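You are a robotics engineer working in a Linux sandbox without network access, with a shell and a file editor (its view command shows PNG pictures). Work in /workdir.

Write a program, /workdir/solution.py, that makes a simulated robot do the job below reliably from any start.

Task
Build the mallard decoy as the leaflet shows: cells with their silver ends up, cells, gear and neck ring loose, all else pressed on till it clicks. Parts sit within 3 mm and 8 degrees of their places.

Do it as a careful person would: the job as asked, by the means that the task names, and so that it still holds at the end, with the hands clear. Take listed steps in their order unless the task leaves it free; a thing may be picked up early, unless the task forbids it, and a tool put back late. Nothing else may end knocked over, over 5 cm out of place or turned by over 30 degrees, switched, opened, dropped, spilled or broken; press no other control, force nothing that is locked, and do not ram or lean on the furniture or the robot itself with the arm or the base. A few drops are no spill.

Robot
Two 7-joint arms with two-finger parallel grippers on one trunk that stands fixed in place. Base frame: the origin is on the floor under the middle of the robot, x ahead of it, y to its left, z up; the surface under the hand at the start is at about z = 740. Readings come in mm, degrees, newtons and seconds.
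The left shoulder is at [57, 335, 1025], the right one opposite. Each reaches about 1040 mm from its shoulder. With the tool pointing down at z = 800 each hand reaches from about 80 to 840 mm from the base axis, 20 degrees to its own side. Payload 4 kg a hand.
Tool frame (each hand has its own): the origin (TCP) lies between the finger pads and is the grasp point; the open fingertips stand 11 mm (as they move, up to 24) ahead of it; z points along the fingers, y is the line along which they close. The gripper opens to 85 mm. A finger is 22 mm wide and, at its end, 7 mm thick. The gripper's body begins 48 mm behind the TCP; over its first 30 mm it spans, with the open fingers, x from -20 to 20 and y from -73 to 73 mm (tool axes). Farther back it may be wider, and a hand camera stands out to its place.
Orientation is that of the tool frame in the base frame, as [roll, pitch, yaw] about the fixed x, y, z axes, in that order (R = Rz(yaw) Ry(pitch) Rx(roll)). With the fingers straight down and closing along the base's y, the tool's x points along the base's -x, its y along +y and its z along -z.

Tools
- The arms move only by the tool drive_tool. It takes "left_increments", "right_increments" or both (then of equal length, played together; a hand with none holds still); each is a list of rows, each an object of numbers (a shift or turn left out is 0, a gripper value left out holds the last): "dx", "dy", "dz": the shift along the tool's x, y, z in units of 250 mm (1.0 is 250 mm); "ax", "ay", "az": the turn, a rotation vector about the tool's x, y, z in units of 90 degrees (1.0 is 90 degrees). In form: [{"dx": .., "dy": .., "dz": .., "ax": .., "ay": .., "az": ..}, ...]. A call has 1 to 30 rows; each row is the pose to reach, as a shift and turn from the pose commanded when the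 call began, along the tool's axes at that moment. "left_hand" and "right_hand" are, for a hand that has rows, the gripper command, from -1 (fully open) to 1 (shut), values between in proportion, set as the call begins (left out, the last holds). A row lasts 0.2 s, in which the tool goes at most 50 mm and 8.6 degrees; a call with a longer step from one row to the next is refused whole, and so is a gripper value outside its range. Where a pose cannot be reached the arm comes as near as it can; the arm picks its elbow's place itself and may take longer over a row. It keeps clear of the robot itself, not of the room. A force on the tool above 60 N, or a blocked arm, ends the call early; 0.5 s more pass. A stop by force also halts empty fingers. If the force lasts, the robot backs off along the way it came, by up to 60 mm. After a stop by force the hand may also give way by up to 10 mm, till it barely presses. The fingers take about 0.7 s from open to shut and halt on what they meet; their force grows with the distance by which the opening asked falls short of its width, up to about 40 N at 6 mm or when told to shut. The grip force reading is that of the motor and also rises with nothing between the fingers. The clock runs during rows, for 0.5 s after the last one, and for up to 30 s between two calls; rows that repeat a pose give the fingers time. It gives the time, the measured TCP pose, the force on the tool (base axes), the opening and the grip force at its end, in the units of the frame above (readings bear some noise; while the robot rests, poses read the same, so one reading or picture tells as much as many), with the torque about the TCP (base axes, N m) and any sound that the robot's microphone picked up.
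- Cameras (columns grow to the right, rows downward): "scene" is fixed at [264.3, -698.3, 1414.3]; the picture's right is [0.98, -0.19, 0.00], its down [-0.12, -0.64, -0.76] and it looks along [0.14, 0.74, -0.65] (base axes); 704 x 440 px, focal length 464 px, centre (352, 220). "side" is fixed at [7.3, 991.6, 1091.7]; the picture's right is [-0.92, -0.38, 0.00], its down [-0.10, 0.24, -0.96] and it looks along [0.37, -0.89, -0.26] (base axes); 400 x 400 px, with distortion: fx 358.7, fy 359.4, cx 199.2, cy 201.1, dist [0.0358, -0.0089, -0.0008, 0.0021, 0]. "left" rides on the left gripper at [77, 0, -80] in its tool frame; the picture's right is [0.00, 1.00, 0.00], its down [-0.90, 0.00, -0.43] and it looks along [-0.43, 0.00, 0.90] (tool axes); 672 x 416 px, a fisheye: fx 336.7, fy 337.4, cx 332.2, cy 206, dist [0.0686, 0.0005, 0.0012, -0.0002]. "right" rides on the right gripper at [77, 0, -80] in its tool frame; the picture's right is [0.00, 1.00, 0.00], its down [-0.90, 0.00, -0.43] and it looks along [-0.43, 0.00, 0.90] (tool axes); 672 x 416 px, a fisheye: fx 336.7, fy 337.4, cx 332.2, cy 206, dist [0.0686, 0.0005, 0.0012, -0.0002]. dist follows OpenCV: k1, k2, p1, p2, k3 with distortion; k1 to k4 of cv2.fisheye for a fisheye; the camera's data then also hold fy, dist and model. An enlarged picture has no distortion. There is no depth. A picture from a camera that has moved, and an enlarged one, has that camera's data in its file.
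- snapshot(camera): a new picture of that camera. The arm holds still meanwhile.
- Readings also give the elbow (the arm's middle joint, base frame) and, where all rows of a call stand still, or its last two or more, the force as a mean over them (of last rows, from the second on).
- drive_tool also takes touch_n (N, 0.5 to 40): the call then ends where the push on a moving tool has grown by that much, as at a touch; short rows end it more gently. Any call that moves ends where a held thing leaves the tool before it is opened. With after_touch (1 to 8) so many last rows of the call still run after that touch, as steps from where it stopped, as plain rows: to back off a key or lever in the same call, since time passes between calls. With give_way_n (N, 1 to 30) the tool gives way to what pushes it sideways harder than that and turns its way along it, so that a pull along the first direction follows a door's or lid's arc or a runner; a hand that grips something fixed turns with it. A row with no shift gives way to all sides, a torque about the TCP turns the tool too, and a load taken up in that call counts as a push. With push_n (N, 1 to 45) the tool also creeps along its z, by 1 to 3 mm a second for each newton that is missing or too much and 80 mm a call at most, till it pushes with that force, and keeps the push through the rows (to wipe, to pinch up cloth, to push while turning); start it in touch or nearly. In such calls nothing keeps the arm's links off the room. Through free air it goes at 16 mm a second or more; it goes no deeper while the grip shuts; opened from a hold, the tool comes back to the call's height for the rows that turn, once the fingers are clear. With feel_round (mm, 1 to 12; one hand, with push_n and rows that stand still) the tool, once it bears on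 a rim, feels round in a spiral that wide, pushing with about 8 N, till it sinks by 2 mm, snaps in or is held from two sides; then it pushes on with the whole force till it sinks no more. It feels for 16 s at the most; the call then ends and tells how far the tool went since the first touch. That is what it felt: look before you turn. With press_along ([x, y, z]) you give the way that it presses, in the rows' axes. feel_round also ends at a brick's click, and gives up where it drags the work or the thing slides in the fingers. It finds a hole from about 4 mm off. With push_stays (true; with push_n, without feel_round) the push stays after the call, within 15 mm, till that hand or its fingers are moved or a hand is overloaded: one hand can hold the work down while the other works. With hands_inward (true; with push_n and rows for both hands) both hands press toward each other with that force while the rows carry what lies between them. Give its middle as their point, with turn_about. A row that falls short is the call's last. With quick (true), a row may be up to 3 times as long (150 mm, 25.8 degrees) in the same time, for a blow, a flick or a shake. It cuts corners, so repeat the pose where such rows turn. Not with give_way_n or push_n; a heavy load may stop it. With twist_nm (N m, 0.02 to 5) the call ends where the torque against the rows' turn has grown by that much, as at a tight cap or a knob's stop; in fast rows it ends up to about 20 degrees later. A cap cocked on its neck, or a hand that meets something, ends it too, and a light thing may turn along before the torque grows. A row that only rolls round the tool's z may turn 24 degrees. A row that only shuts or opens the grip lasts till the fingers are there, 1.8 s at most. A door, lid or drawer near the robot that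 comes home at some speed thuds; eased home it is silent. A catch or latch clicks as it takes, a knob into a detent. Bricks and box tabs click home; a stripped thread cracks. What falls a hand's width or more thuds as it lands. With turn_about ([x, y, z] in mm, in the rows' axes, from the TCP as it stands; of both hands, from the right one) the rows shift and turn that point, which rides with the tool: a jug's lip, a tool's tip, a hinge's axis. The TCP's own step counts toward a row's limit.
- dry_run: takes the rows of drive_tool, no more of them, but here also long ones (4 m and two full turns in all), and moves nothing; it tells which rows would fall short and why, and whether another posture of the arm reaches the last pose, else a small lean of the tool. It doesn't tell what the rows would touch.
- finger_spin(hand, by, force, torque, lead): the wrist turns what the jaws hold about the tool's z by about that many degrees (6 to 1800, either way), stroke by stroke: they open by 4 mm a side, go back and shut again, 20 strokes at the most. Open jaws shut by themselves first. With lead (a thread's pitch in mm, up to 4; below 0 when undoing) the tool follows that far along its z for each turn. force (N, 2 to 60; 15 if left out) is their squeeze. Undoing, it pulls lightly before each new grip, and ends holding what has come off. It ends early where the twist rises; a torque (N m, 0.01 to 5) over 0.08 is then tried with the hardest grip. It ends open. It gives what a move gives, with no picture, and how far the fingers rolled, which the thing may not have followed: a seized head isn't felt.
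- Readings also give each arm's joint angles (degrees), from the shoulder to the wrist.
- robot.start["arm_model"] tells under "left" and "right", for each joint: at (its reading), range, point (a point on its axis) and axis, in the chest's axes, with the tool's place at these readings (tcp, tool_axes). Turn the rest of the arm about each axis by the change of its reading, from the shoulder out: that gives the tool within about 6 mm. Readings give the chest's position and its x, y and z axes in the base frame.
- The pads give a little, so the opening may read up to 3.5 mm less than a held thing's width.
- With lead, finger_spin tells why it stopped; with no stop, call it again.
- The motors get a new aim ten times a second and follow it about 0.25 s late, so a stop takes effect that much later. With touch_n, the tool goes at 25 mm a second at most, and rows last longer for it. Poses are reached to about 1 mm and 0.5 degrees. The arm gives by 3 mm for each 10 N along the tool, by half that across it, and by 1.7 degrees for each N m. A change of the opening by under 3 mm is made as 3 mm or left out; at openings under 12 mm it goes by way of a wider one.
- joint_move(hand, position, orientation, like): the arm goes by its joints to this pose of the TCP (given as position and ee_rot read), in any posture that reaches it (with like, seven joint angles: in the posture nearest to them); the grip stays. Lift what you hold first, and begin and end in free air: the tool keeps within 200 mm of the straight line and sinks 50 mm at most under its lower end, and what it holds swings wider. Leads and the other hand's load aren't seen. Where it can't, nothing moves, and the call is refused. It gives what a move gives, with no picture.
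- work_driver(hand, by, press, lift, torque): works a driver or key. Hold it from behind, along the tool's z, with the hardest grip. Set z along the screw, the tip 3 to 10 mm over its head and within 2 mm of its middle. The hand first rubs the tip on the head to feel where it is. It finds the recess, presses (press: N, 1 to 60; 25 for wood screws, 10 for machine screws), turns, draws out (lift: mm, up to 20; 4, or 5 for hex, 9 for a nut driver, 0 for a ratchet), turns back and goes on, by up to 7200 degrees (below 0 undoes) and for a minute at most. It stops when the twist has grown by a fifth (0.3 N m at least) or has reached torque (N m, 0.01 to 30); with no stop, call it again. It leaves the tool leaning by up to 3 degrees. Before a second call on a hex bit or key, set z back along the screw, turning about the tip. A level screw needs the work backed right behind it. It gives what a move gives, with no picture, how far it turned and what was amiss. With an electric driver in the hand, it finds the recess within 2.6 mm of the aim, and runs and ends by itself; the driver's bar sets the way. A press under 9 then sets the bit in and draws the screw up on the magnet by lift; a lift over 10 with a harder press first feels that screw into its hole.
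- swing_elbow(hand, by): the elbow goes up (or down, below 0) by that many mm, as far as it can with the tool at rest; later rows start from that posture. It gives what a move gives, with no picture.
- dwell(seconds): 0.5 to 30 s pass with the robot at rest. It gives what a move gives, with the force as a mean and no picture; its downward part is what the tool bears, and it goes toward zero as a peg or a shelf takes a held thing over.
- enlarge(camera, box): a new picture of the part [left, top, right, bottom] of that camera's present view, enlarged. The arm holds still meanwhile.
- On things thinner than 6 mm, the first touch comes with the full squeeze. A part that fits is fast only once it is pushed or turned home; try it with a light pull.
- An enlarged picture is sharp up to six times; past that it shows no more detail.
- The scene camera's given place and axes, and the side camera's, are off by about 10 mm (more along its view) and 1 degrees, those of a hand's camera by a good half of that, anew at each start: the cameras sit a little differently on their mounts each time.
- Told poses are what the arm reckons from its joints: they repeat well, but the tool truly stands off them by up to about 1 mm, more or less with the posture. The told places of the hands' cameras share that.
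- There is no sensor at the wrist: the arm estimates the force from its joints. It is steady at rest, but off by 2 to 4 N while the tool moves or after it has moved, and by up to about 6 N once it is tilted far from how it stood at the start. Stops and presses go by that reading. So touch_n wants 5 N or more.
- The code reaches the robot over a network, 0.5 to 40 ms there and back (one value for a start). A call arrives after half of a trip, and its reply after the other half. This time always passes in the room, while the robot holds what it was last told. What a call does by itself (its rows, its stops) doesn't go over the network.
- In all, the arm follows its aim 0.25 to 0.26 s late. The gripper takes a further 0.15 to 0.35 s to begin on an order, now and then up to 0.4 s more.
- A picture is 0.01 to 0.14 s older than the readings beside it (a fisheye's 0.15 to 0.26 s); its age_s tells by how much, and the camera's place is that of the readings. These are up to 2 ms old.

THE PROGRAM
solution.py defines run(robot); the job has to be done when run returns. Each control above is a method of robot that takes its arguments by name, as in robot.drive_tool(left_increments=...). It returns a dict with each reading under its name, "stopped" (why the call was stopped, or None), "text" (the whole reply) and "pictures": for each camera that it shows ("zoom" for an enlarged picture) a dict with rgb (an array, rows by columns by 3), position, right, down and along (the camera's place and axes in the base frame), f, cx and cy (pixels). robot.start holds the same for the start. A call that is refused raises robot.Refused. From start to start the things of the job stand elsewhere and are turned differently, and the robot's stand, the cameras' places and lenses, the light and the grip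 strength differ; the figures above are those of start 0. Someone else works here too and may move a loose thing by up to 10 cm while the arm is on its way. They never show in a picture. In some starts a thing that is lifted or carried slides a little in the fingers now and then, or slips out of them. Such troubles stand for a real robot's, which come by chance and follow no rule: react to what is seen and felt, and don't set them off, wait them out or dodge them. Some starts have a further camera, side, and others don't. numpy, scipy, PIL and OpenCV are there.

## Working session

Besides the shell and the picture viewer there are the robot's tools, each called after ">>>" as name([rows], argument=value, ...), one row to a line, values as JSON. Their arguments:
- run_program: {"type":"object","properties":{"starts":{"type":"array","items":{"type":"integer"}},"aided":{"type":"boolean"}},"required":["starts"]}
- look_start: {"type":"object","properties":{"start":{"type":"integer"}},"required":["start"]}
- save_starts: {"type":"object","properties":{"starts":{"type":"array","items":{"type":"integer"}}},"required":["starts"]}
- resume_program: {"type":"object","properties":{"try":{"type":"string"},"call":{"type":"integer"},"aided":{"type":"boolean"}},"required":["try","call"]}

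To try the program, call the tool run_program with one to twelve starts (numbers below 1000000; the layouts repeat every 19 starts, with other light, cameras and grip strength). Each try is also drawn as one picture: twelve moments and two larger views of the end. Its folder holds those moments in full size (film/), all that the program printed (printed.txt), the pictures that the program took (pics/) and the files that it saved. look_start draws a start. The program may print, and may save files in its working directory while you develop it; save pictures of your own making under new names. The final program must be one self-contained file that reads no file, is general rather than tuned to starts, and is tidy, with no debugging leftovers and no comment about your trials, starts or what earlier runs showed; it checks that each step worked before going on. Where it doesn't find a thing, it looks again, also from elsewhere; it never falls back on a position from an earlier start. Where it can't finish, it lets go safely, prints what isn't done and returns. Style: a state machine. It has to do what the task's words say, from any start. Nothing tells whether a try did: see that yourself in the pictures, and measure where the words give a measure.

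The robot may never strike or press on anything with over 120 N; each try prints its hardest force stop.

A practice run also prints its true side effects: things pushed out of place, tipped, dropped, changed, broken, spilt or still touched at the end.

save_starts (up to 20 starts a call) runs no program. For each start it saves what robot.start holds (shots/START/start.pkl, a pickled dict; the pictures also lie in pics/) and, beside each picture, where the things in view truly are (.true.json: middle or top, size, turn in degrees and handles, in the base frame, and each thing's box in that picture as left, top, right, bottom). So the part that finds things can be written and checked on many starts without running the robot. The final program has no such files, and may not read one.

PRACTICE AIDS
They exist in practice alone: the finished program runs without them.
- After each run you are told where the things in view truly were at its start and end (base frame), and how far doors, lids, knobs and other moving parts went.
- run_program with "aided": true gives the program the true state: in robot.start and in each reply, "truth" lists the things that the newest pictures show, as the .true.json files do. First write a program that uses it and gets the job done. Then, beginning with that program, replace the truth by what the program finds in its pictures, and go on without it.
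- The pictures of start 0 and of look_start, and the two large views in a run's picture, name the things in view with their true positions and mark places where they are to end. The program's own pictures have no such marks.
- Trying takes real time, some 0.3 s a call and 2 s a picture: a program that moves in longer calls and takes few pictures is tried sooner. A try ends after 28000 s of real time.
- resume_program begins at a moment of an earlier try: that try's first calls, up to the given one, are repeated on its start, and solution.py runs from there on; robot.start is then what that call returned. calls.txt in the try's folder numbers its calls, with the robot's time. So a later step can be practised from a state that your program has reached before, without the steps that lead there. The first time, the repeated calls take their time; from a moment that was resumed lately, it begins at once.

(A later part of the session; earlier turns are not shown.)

```bash
cd /workdir && cat src/45_scene.py
```

```text
# ----------------------------------------------------------------------------
# What stands where
# ----------------------------------------------------------------------------


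class Terrain:
    """The heights of what stands on the table, as maps that widen it by several margins."""

    CELL = 2.0
    CORNER = np.array([0.0, -900.0])
    SHAPE = np.array([650, 900])
    MARGINS = (2, 4, 8, 14, 30)

    def __init__(self, bodies, floor=0.0):
        heights = np.full(self.SHAPE, floor, np.float32)
        for body, place in bodies:
            points = apply(place, body.skin)
            np.maximum.at(heights, self.cells(points), (points[:, 2] - TABLE_Z).astype(np.float32))
        self.maps = {}
        for margin in self.MARGINS:
            side = 2 * round(margin / self.CELL) + 1
            shape = cv2.MORPH_RECT if side == 3 else cv2.MORPH_ELLIPSE
            self.maps[margin] = cv2.dilate(heights, cv2.getStructuringElement(shape, (side, side)))

    def cells(self, points):
        cells = np.clip(((points[..., :2] - self.CORNER) / self.CELL).astype(int), 0, self.SHAPE - 1)
        return cells[..., 0], cells[..., 1]

    def headroom(self, points, margin):
        """How far the lowest of the points (last axis but one) stays above the widened things."""
        return (points[..., 2] - TABLE_Z - self.maps[margin][self.cells(points)]).min(-1)

    def lets_pass(self, points, way):
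        """Whether the points get into the open on that way, and nowhere closer to anything than they are."""
        passing = points + np.r_[0.0, np.linspace(0.2, 1.0, 12)][:, None, None] * way
        clashes = (self.headroom(passing[:, :, None], 14) < -1.0).sum(1)
        return clashes[-1] == 0 and clashes[1:].max() <= 0.8 * clashes[0]

    def elbow_room(self, points):
        """How far each point on the table is from the nearest thing."""
        free = cv2.distanceTransform((self.maps[2] == 0).astype(np.uint8), cv2.DIST_L2, 5)
        return free[self.cells(points)] * self.CELL


@dataclass(eq=False)
class Thing:
    kind: Kind
    place: np.ndarray = None    # where it was last seen
    seen: bool = False          # whether it is taken to be there still
    on_hull: np.ndarray = None  # its pose in the hull's frame while it rides on the hull
    in_hand: np.ndarray = None  # its pose in the tool's frame while it is held
    seat: np.ndarray = None     # the seat in which it has been fitted
    conviction: float = 0.3     # how much speaks for the way round that it is taken to lie
    attempts: int = 0

    @property
    def middle(self):
        return apply(self.place, self.kind.body.centre)

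    @property
    def on_table(self):
        return self.on_hull is None and self.in_hand is None

    def overlaps(self, body, place):
        """Whether it is known to stand where a body would be."""
        if not self.seen or self.in_hand is not None:
            return False
        own, points = self.kind.body, apply(inverse(self.place) @ place, np.vstack([body.skin[::5], body.centre]))
        near = points[np.linalg.norm(points - own.centre, axis=1) < own.radius]
        return own.distance(near).min(initial=0.0) < -2.0


class Scene:
    # How far a pose may be off along and about each axis before a picture is taken.
    ON_TABLE = (4.0, 4.0, 1.0, 0.1, 0.1, 5.0)
    ASKEW = (3.0, 3.0, 2.0, 4.0, 4.0, 4.0)
    CLOSE_UP = (1.5, 1.5, 0.6, 0.15, 0.15, 0.7)
    IN_HAND = (0.5, 0.25, 0.3, 0.15, 0.2, 0.15)
    SLID = (2.0, 0.4, 2.0, 0.6, 3.0, 3.0)
    IN_SEAT = (0.4, 0.4, 2.0, 0.5, 0.5, 3.0)
    FOUND, KEPT = 0.52, 0.42

    def __init__(self):
        self.hull, self.leaflet = Thing(HULL), Thing(LEAFLET)
        self.parts = [Thing(kind) for step in STEPS for kind in step]
        self.others = [Thing(BLOCK), Thing(TIN), Thing(TIN)]
        self.things = [self.hull, self.leaflet, *self.parts, *self.others]
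        self.laden_hull = HULL.body
        self.borders = None

    def body(self, kind):
        return self.laden_hull if kind is HULL else kind.body

    @property
    def riders(self):
        return [part for part in self.parts if part.on_hull is not None]

    def terrain(self, *without):
        """What stands on the table; until it is staked out, the tallest thing may stand anywhere."""
        standing = [t for t in self.things if t.place is not None and t.in_hand is None and t not in without]
        return Terrain([(t.kind.body, t.place) for t in standing],
                       LEAFLET.body.points[:, 2].max() if self.borders is None else 0.0)

    def put(self, thing, place):
        """Notes where a thing stands on the table."""
        thing.place, thing.seen = place, True
        for rider in self.riders:
            rider.place = self.hull.place @ rider.on_hull

    def board(self, part, on_hull):
        """Notes where a part rides on the hull, or with None that it doesn't."""
        part.on_hull = on_hull
        if on_hull is not None:
            part.place, part.seen = self.hull.place @ on_hull, True
        self.laden_hull = HULL.body.carrying([(t.kind.body, t.on_hull) for t in self.riders])

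    def screen(self, view, without=None):
        """The view, with the other things that are known as its blockers."""
        riders_apart = self.hull.seen and without is not self.hull
        view.blockers[1:] = [(t.kind.body, t.place if t.in_hand is None else view.tool @ t.in_hand) for t in self.things
                             if t.seen and t is not without and (t.on_hull is None or riders_apart)]
        return view

    def keys(self, kind):
        """The patches that give a kind away; the hull also has those of the parts that cover its own."""
        covers = [rider for rider in self.riders if kind is HULL and rider.kind in (LID, BACK, HEAD)]
        return [*kind.keys, *((colour, apply(rider.on_hull, point), least, most)
                              for rider in covers for colour, point, least, most in rider.kind.keys)]

    def candidates(self, view, kind, slack):
        """Fits of a kind in its rests, on the patches of its key colours."""
        for colour, point, least, most in self.keys(kind):
            pixels, areas = view.patches(colour)
            for rest in kind.rests:
                key = apply(rest, point)
                spots = view.onto_level(pixels, TABLE_Z + key[2])
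                sizes = areas / view.scale(spots) ** 2
                likely = (sizes > least) & (sizes < most) & (np.abs(spots[:, :2] - [650, 0]) < [500, 780]).all(1)
                reach = slack + 5.0 + 0.25 * math.sqrt(most)
                yaw = 180.0 / kind.turns if abs(rest[2, 2]) > 0.99 else 180.0
                for spot in spots[likely]:
                    yield hunt(view, self.body(kind), shift(*(spot - key)) @ rest, shift(*spot),
                               (reach, reach, 0, 0, 0, yaw), np.add(self.ON_TABLE, [0, 0, slack, 0, 0, 0]))

    def strays(self, views, kind, around):
        """Fits of a part in any pose, also on top of something, where its colour shows in all views of a place."""
        (colour, core), radius = kind.core or kind.keys[0][:2], kind.body.radius
        points = around + 90.0 * Z + lattice((220.0, 220.0, 88.0), radius / 7.0)
        room = self.terrain(*(t for t in self.things if not t.seen)).headroom
        points = points[(room(points[:, None], 30) < 1.5 * radius) & (room(points[:, None], 2) > -8.0)]
        shown = np.zeros((len(views), len(points)), bool)
        for view, row in zip(views, shown):
            hand, *things = view.blockers
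            alike = [hand, *((body, place) for body, place in things if body in (kind.body, LEAFLET.body))]
            side = round(9.0 * view.scale(around))
            row[:] = view.sample(cv2.blur(view.mask(colour, alike) * view.over_table, (side, side)), points) > 50
        points, shown = points[shown.sum(0) > 1], shown[:, shown.sum(0) > 1]
        unknown = [view.hidden(points, 2.0) | view.sample(~view.over_table, points) for view in views]
        points = points[(shown | unknown).all(0)]
        tiles = np.floor(points[:, :2] / (3.0 * radius)) @ [1000, 1]
        names, counts = np.unique(tiles, return_counts=True)
        attitudes = [attitude @ shift(*np.negative(core)) for attitude in kind.attitudes]
        for name in names[np.argsort(-counts)[:8]]:
            yield tumble(views, kind.body, attitudes, points[tiles == name], self.ASKEW)

    def settle(self, view, kind, place, reach=3.0):
        """The fit near a pose in which a thing has come to rest."""
        place, spread = (place, self.ASKEW) if kind.askew(place) else (kind.level(place), self.ON_TABLE)
        return refine([view], self.body(kind), place, shift(*apply(place, kind.body.centre)), spread, reach)

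    def detect(self, views, kind, slack=0.0, around=None):
        """Finds the missing things of a kind where the views speak most for them; around a point, in any pose."""
        missing = [t for t in self.things if t.kind is kind and not t.seen and t.on_table]
        found, least = [], 0.6 * kind.body.radius * len(views) * (around is not None)
        for view in [self.screen(view) for view in views if missing]:
            for fit in self.candidates(view, kind, slack):
                if fit.support > self.FOUND:
                    fits = [fit] + [self.settle(v, kind, kind.level(fit.place), 4.0) for v in views if v is not view]
                    if fit.telling or sum(f.share for f in fits) > 0.7:
                        found.append((sum(f.evidence for f in fits), fit.place, self.things))
        if missing and kind.seats and around is not None and len(views) > 1:
            alike = [t for t in self.parts if t.kind is kind]
            for fit in self.strays(views, kind, around):
                if fit.support > self.FOUND:
                    found.append((fit.evidence, fit.place, alike))
                    if fit.evidence > 2.0 * least:
                        break
        for evidence, place, rivals in sorted(found, key=lambda f: -f[0]):
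            if missing and evidence > least and not any(t.overlaps(kind.body, place) for t in rivals):
                thing = min(missing, key=lambda t: 1e3 if t.place is None else gap(t.place, place)[0])
                missing.remove(thing)
                self.put(thing, place)
                thing.conviction = Thing.conviction
                for view in views:
                    self.tell_ends(self.screen(view, thing), thing)

    def credit(self, view, kind, place):
        """How much a view speaks for the way round that a part lies in a pose."""
        eye = apply(inverse(place), view.camera[:3, 3])
        if kind.token is None:
            return refine([view], kind.hollow, place, place, self.IN_SEAT, 1.0).evidence / 5.0 if eye[2] < 0.0 else 0.0
        colour, marks = kind.token
        points = apply(place, marks)
        facing = ~kind.body.hides(eye, marks + 1.2 * unit(eye - marks))
        points = points[view.frames(points) & ~view.hidden(points) & facing]
        share = view.sample(view.mask(colour, ()), points).sum() / 255.0 / max(len(points), 1)
        return min(10.0 * share - 1.0, 1.0) * len(np.unique(view.project(points).round(), axis=0)) / 60.0

    def tell_ends(self, view, thing):
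        """Turns a thing end for end in the mind where the views so far speak for that."""
        kind = thing.kind
        if kind.waist is None:
            return
        turned = thing.place @ kind.end_for_end
        thing.conviction += self.credit(view, kind, thing.place) - self.credit(view, kind, turned)
        if thing.conviction < 0.0:
            thing.conviction, thing.place = -thing.conviction, turned
            if thing.on_hull is not None:
                self.board(thing, thing.on_hull @ kind.end_for_end)

    def follow(self, view, thing):
        """Refits a thing on the table; tells whether it shows. One that should show but doesn't goes missing."""
        fit = self.settle(self.screen(view, thing), thing.kind, thing.place)
        if fit.telling and fit.support > self.KEPT:
            self.put(thing, fit.place)
            self.tell_ends(view, thing)
        elif fit.telling:
            thing.seen = False
            if not thing.kind.askew(thing.place):
                self.detect([view], thing.kind)
        return fit.telling and thing.seen

    def update(self, view, without=None):
        """Follows the things on the table whose middles a view frames."""
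        for thing in self.things:
            if thing.seen and thing.on_table and thing not in (self.leaflet, without) and view.frames(thing.middle):
                self.follow(view, thing)

    def follow_hull(self, view, point):
        """Refits the hull with the picture's own measure round a point on it; tells whether it is still there."""
        self.screen(view, self.hull)
        fit = refine([view], self.laden_hull, self.hull.place, shift(*point), self.CLOSE_UP, 2.5, 1500)
        if fit.support > self.FOUND:
            self.put(self.hull, fit.place)
        return fit.evidence > -25.0

    def follow_load(self, view, part, jolted=False):
        """Refits a part in the hand; that it has slid is believed only where it fits clearly better so."""
        body, guess = part.kind.body, view.tool @ part.in_hand
        fit = refine([self.screen(view, part)], body, guess, view.tool, self.IN_HAND, 0.8, 700)
        for slid in (refine([view], body, guess, view.tool, self.SLID, 1.5, 700),
                     hunt(view, body, guess, view.tool, (8, 0, 12, 0, 24, 0), self.SLID, keep=4)):
            if slid.evidence > fit.evidence + (0.05 if jolted else 0.09) * fit.length:
                fit = refine([view], body, slid.place, view.tool, self.SLID, 0.8, 700)
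        if fit.support < self.FOUND:
            pads = view.tool @ PAD_MIDDLE
            swung = (hunt(view, body, place, pads, (8, 0, 8, 0, 10, 0), self.SLID)
                     for place in twisted(guess, pads, lattice((0, 60, 0), 20.0)))
            fit = max([fit, *(f for f in swung if f.support > self.FOUND + 0.05)], key=lambda f: f.evidence)
        if fit.support > self.KEPT:
            part.in_hand = inverse(view.tool) @ fit.place
        return fit.support > self.KEPT

    def follow_rider(self, view, part):
        """Refits a part in or over its seat; tells whether the view shows it there."""
        self.screen(view, part)
        half = part.kind.entry / 2
        guess = self.hull.place @ part.on_hull
        guess[2, 3] += part.kind.seats[0][2, 3] + half - part.on_hull[2, 3]
        yaw = 8.0 if part.kind.turns < ROUND else 0.0
        fit = hunt(view, part.kind.body, guess, guess, (0, 0, half + 3.0, 0, 0, yaw), self.IN_SEAT)
        fit = refine([view], part.kind.body, fit.place, fit.place, self.IN_SEAT, 1.0, 700)
        if fit.support > self.KEPT:
            self.board(part, inverse(self.hull.place) @ fit.place)
            self.tell_ends(view, part)
        return fit.support > self.KEPT

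    def find_leaflet(self, views):
        """Sets the leaflet where white lies within its sheet and wood round it."""
        across, up = (g.ravel() for g in np.meshgrid(np.linspace(-204, 204, 13), [0.02, 0.06, 0.3, 0.6, 0.95]))
        inside = np.column_stack([152 * up, across, 265 * up])
        outside = np.vstack([[(-7, y, 0) for y in np.linspace(-204, 204, 13)],
                             [(152 * u, y, 265 * u) for u in (0.0, 0.1, 0.6, 0.9) for y in (-218, 218)]])
        points, within = np.vstack([inside, outside]), np.arange(len(inside) + len(outside)) < len(inside)
        masks = [[cv2.blur(self.screen(v, self.leaflet).mask(colour), (5, 5)) / 255.0 for colour in ("white", "wood")]
                 for v in views]
        best = np.array([750.0, 0.0, 0.0])
        for span in ((260, 360, 14), (24, 36, 4), (5, 7, 1)):
            grid = best + lattice(span, np.divide(span, (10, 10, 3)))
            places = np.array([shift(x, y, TABLE_Z) @ turn(Z, yaw) for x, y, yaw in grid])
            merit = 0.0
            for view, (white, wood) in zip(views, masks):
                merit = (merit + view.sample(white, apply(places, points)) @ np.where(within, 0.5, -1.0)
                         + view.sample(wood, apply(places, points)) @ np.where(within, -3.0, 0.5))
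            best = grid[merit.argmax()]
        if merit.max() > 15.0:
            self.put(self.leaflet, places[merit.argmax()])

    def stake_out(self):
        """Takes the ground between the things that stand on the table for table."""
        self.borders = ConvexHull([t.middle[:2] for t in self.things if t.seen]).equations

    def overstep(self, points):
        """How far each point lies outside of the ground that is known to be table."""
        return (points[..., :2] @ self.borders[:, :2].T + self.borders[:, 2]).max(-1)

    def free_spots(self, terrain, radius):
        """The freest point in each square of the table before the robot, if that much is free round it."""
        squares = np.array([(x, y) for x in (260.0, 390.0, 520.0) for y in np.arange(-390.0, 390.0, 130.0)])
        points = squares[:, None] + np.stack(np.meshgrid(*[np.arange(0.0, 130.0, 10.0)] * 2), -1).reshape(-1, 2)
        room = terrain.elbow_room(points) * (self.overstep(points) < 0.0)
        return points[np.arange(len(points)), room.argmax(1)][room.max(1) > radius]
```

```bash
cd /workdir && cat src/60_planner.py; grep -n -i -E "open\(|pickle|import |print\(|start ?[0-9]|trial|debug|todo|run[s]? [0-9]|truth" solution.py
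```

```text
# ----------------------------------------------------------------------------
# Choosing hands, grips and the stops at which a part is regripped
# ----------------------------------------------------------------------------


@dataclass(eq=False)
class Stop:
    """A pose for a part: in the hull's frame, or in the base frame for one on the table."""

    place: np.ndarray
    on_hull: bool = False

    def located(self, hull):
        return hull.place @ self.place if self.on_hull else self.place


class Planner:
    REGRIP = 5.0
    AWKWARD, HOPELESS = 5.0, 20.0
    WORKPLACE = np.array([480.0, 0.0])

    def __init__(self, arms, scene, part):
        self.arms, self.scene, self.part, self.kind = arms, scene, part, part.kind
        self.terrain, self.grips = scene.terrain(part), list(part.kind.grips)
        self.most_slant = 0.6 if part.kind.askew(part.place) else 0.2
        if part is scene.hull:
            self.grips += [replace(grip, tool=rider.on_hull @ grip.tool, cost=1.0) for rider in scene.riders
                           if rider.kind is BACK and rider.seat is not None for grip in BACK.grips]
        if not np.isfinite(self.taking(self.grips).min()):
            self.grips += part.kind.cramped_grips + self.handiest(part.kind.odd_grips)

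    def handiest(self, grips):
        """The best of the grips with which the part can be taken where it is: three for each attitude of the tool."""
        costs, attitudes = self.taking(grips).min((0, 1)) if grips else [], {}
        for i in np.argsort(costs)[:np.isfinite(costs).sum()]:
            attitudes.setdefault(grips[i].tool[:3, :3].tobytes(), []).append(grips[i])
        return [grip for alike in attitudes.values() for grip in alike[:3]]

    @cached_property
    def seats(self):
        """The free seats in which the part keeps clear of what stands round the hull."""
        scene = self.scene
        around = scene.terrain(self.part, scene.hull, *scene.riders)
        return [Stop(seat, True) for seat in self.kind.seats if not any(seat is t.seat for t in scene.parts)
                and around.headroom(apply(scene.hull.place @ seat, self.kind.body.cloud), 14) > 5.0]

    @cached_property
    def waysides(self):
        """The poses on the table in which the part can be let go and taken anew."""
        kind = self.kind
        radii = [np.hypot(*apply(rest, kind.body.points).T[:2]).max() for rest in kind.rests]
        return [Stop(shift(x, y, TABLE_Z) @ turn(Z, yaw) @ rest) for rest, radius in zip(kind.rests, radii)
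                for x, y in self.scene.free_spots(self.terrain, radius + 32.0)
                for yaw in range(0, 360 // kind.turns if rest is kind.rests[0] else 360, 30)]

    def rate(self, tools, grip, most_lift, on_hull):
        """Costs [pose, arm] of holding the tool so, and how far above each pose it has to stay."""
        lean = np.degrees(np.arccos(np.clip(-tools[:, 2, 2], -1.0, 1.0)))
        costs, lifts = np.full((len(tools), len(self.arms)), np.inf), np.zeros(len(tools))
        chosen = np.flatnonzero((lean < 68.0) & (np.abs(tools[:, 2, 1]) < self.most_slant))
        if not len(chosen):
            return costs, lifts
        tools, (pads, rest) = tools[chosen], hand_clouds(grip.opening)
        pads, rest = apply(tools, pads + Z * (fingertip(grip.width) - fingertip(grip.opening))), apply(tools, rest)
        room = self.terrain.headroom
        lift = np.maximum(np.maximum(0.6 - room(pads, 2), 5.0 - room(rest, 8)), 0.0)
        cost = (lean[chosen] / np.where(on_hull[chosen], 20.0, 35.0)) ** 2 + (tools[:, 2, 1] / 0.3) ** 2
        cost += grip.cost + lift / 8.0 + 1.0 * (lift > 0.0)
        cost += 1.0 * (room(pads, 4) + lift < 0.0) + 0.5 * (room(pads, 8) + lift < 0.0)
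        cost += 1.0 * (room(rest, 14) + lift < 4.0) + 0.5 * (room(rest, 30) + lift < 4.0)
        cost[lift > most_lift[chosen]] = np.inf
        for i, arm in enumerate(self.arms):
            strain = [arm.kinematics.solve(t)[1].min(1) for t in (tools, tools @ shift(z=-60.0), shift(z=60.0) @ tools)]
            costs[chosen, i] = cost + sum(strain) / 3.0
        lifts[chosen] = lift
        return costs, lifts

    def tabulate(self, stops, grips):
        """Costs [stop, symmetry, arm, grip] and lifts [stop, symmetry, grip]."""
        kind = self.kind
        places = np.array([stop.located(self.scene.hull) for stop in stops]).reshape(-1, 1, 4, 4) @ kind.symmetries
        on_hull = np.repeat([stop.on_hull for stop in stops], kind.turns)
        most_lift, shape = np.where(on_hull, kind.early, kind.drop), (len(stops), kind.turns)
        rated = [self.rate((places @ grip.tool).reshape(-1, 4, 4), grip, most_lift, on_hull) for grip in grips]
        costs, lifts = (np.stack(column, -1) for column in zip(*rated))
        return costs.reshape(*shape, *costs.shape[1:]), lifts.reshape(*shape, len(grips))

    def outlook(self, stops):
        """What remains to be paid from each stop, and from each [arm, grip]."""
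        costs, lifts = self.tabulate(stops, self.grips)
        placing, taking = costs.min(1), np.where(lifts[:, :, None] > 0.0, np.inf, costs).min(1)
        seat = np.array([stop.on_hull for stop in stops], bool)
        values = np.where(seat, 0.0, np.inf)
        for _ in range(4):
            onward = (placing + values[:, None, None]).min(0, initial=np.inf)
            values = np.where(seat, 0.0, self.REGRIP + (taking + onward).min((1, 2)))
        return values, onward

    def taking(self, grips):
        """Costs [symmetry, arm, grip] of taking the part where it is."""
        costs, lifts = self.tabulate([Stop(self.part.place)], grips)
        return np.where(lifts[0, :, None] > 0.0, np.inf, costs[0])

    def allows(self, arm, grip):
        return np.isfinite(self.taking([grip])[0, self.arms.index(arm), 0])

    def awkwardness(self):
        """The cost of the best way into a seat, if the part can be taken at all."""
        graspable = np.isfinite(self.taking(self.grips).min())
        return min(self.outlook(self.seats)[1].min(), self.HOPELESS) if graspable else self.HOPELESS

    def cheapest(self, costs):
        if np.isfinite(costs.min()):
            symmetry, arm, index = np.unravel_index(costs.argmin(), costs.shape)
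            grip = self.grips[index]
            return self.arms[arm], replace(grip, tool=self.kind.symmetries[symmetry] @ grip.tool)

    def pick(self):
        """The arm and the grip with which to take the part, or None."""
        costs = self.taking(self.grips)
        if self.kind is HULL:
            return self.cheapest(costs)
        total = costs + self.outlook(self.seats)[1]
        if total.min() > costs.min() + self.REGRIP + 1.0:
            total = costs + self.outlook(self.seats + self.waysides)[1]
        return self.cheapest(total)

    def place(self, arm, grip, on_table):
        """The next stop of the held part, the symmetry to arrive in and the lift; at worst, where it came from."""
        held, stops = [replace(grip, tool=inverse(self.part.in_hand))], self.seats
        costs, lifts = self.tabulate(stops, held)
        total = costs[..., self.arms.index(arm), 0]
        if on_table or total.min(initial=np.inf) > self.REGRIP + 1.0:
            stops = self.seats + self.waysides
            costs, lifts = self.tabulate(stops, held)
            total = costs[..., self.arms.index(arm), 0] + np.minimum(self.outlook(stops)[0], 100.0)[:, None]
            total[:len(self.seats) * on_table] = np.inf
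        if np.isfinite(total.min(initial=np.inf)):
            stop, symmetry = np.unravel_index(total.argmin(), total.shape)
            return stops[stop], self.kind.symmetries[symmetry], lifts[stop, symmetry, 0]
        origin = Stop(self.part.place)
        return origin, np.eye(4), self.tabulate([origin], held)[1][0, 0, 0]

    def fingertip(self, start, way):
        """The arm and the tool's pose with which shut fingers go that way from a point, or None."""
        tools = np.array([shift(*start) @ turn(Z, yaw) @ frame(Y, -Z) @ turn(Y, lean) @ shift(z=-fingertip(0))
                          for yaw in range(0, 360, 15) for lean in (0, -12, 12, -24, 24)])
        shut, most_lift, on_hull = Grip(None, 0, 0), np.full(len(tools), 1.5), np.ones(len(tools), bool)
        costs = sum(self.rate(shift(*(share * way)) @ tools, shut, most_lift, on_hull)[0] for share in (0.0, 0.5, 1.0))
        if np.isfinite(costs.min()):
            index, arm = np.unravel_index(costs.argmin(), costs.shape)
            return self.arms[arm], tools[index]

    def tow(self):
        """The arm, the pose of shut fingers on the part, and the way that draws it into the open; or None."""
        points, middle = apply(self.part.place, self.kind.body.skin), self.part.middle[:2]
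        top = np.r_[middle, points[np.linalg.norm(points[:, :2] - middle, axis=1) < 11.0, 2].max()]
        ways = np.array([apply(turn(Z, yaw), 35.0 * X) for yaw in range(0, 360, 20)])
        cloud = apply(self.part.place, self.kind.body.cloud)
        room = sum(self.terrain.elbow_room(cloud + share * ways[:, None]).min(1) for share in (0.3, 0.6, 1.0))
        inward = self.scene.overstep(top + ways) <= max(self.scene.overstep(top), 0.0)
        for way in ways[np.argsort(-room * inward)[:4]]:
            plan = self.fingertip(top, way)
            if plan is not None:
                return *plan, way

    def slide(self, parts):
        """A shift of the hull over free table that makes the parts less awkward to fit, or None."""
        scene, hull, start = self.scene, self.scene.hull, self.scene.hull.place
        around = scene.terrain(hull, *scene.riders)
        cloud = apply(start, scene.laden_hull.cloud)
        shifts = np.array([(x, y, 0.0) for x in range(-240, 121, 40) for y in range(-160, 161, 40) if x or y])
        inward = self.WORKPLACE - start[:2, 3]
        shifts = sorted(shifts, key=lambda s: np.linalg.norm(s[:2] - inward) + 0.3 * np.linalg.norm(s))
        free = (s for s in shifts if scene.overstep(start[:3, 3] + s) < 0.0 and around.lets_pass(cloud, s))
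        best, least = None, np.inf
        for s in (np.zeros(3), *islice(free, 12)):
            scene.put(hull, shift(*s) @ start)
            cost = sum(max(Planner(self.arms, scene, part).awkwardness() - self.AWKWARD / 2, 0.0) for part in parts)
            scene.put(hull, start)
            if cost < least:
                best, least = (s, cost - 1.0) if s.any() else (None, cost - 2.0)
            if least <= 0.0:
                break
        return best

8:import math
9:from copy import copy
10:from dataclasses import dataclass, replace
11:from functools import cached_property, lru_cache
12:from itertools import islice
14:import cv2
15:import numpy as np
16:from scipy import ndimage
17:from scipy.optimize import least_squares
18:from scipy.spatial import ConvexHull
19:from scipy.spatial.transform import Rotation
1686:                print("The robot refused a call:", refusal)
2051:        print("Not done:", ", ".join(part.kind.name for part in self.scene.parts if part.seat is None))
```

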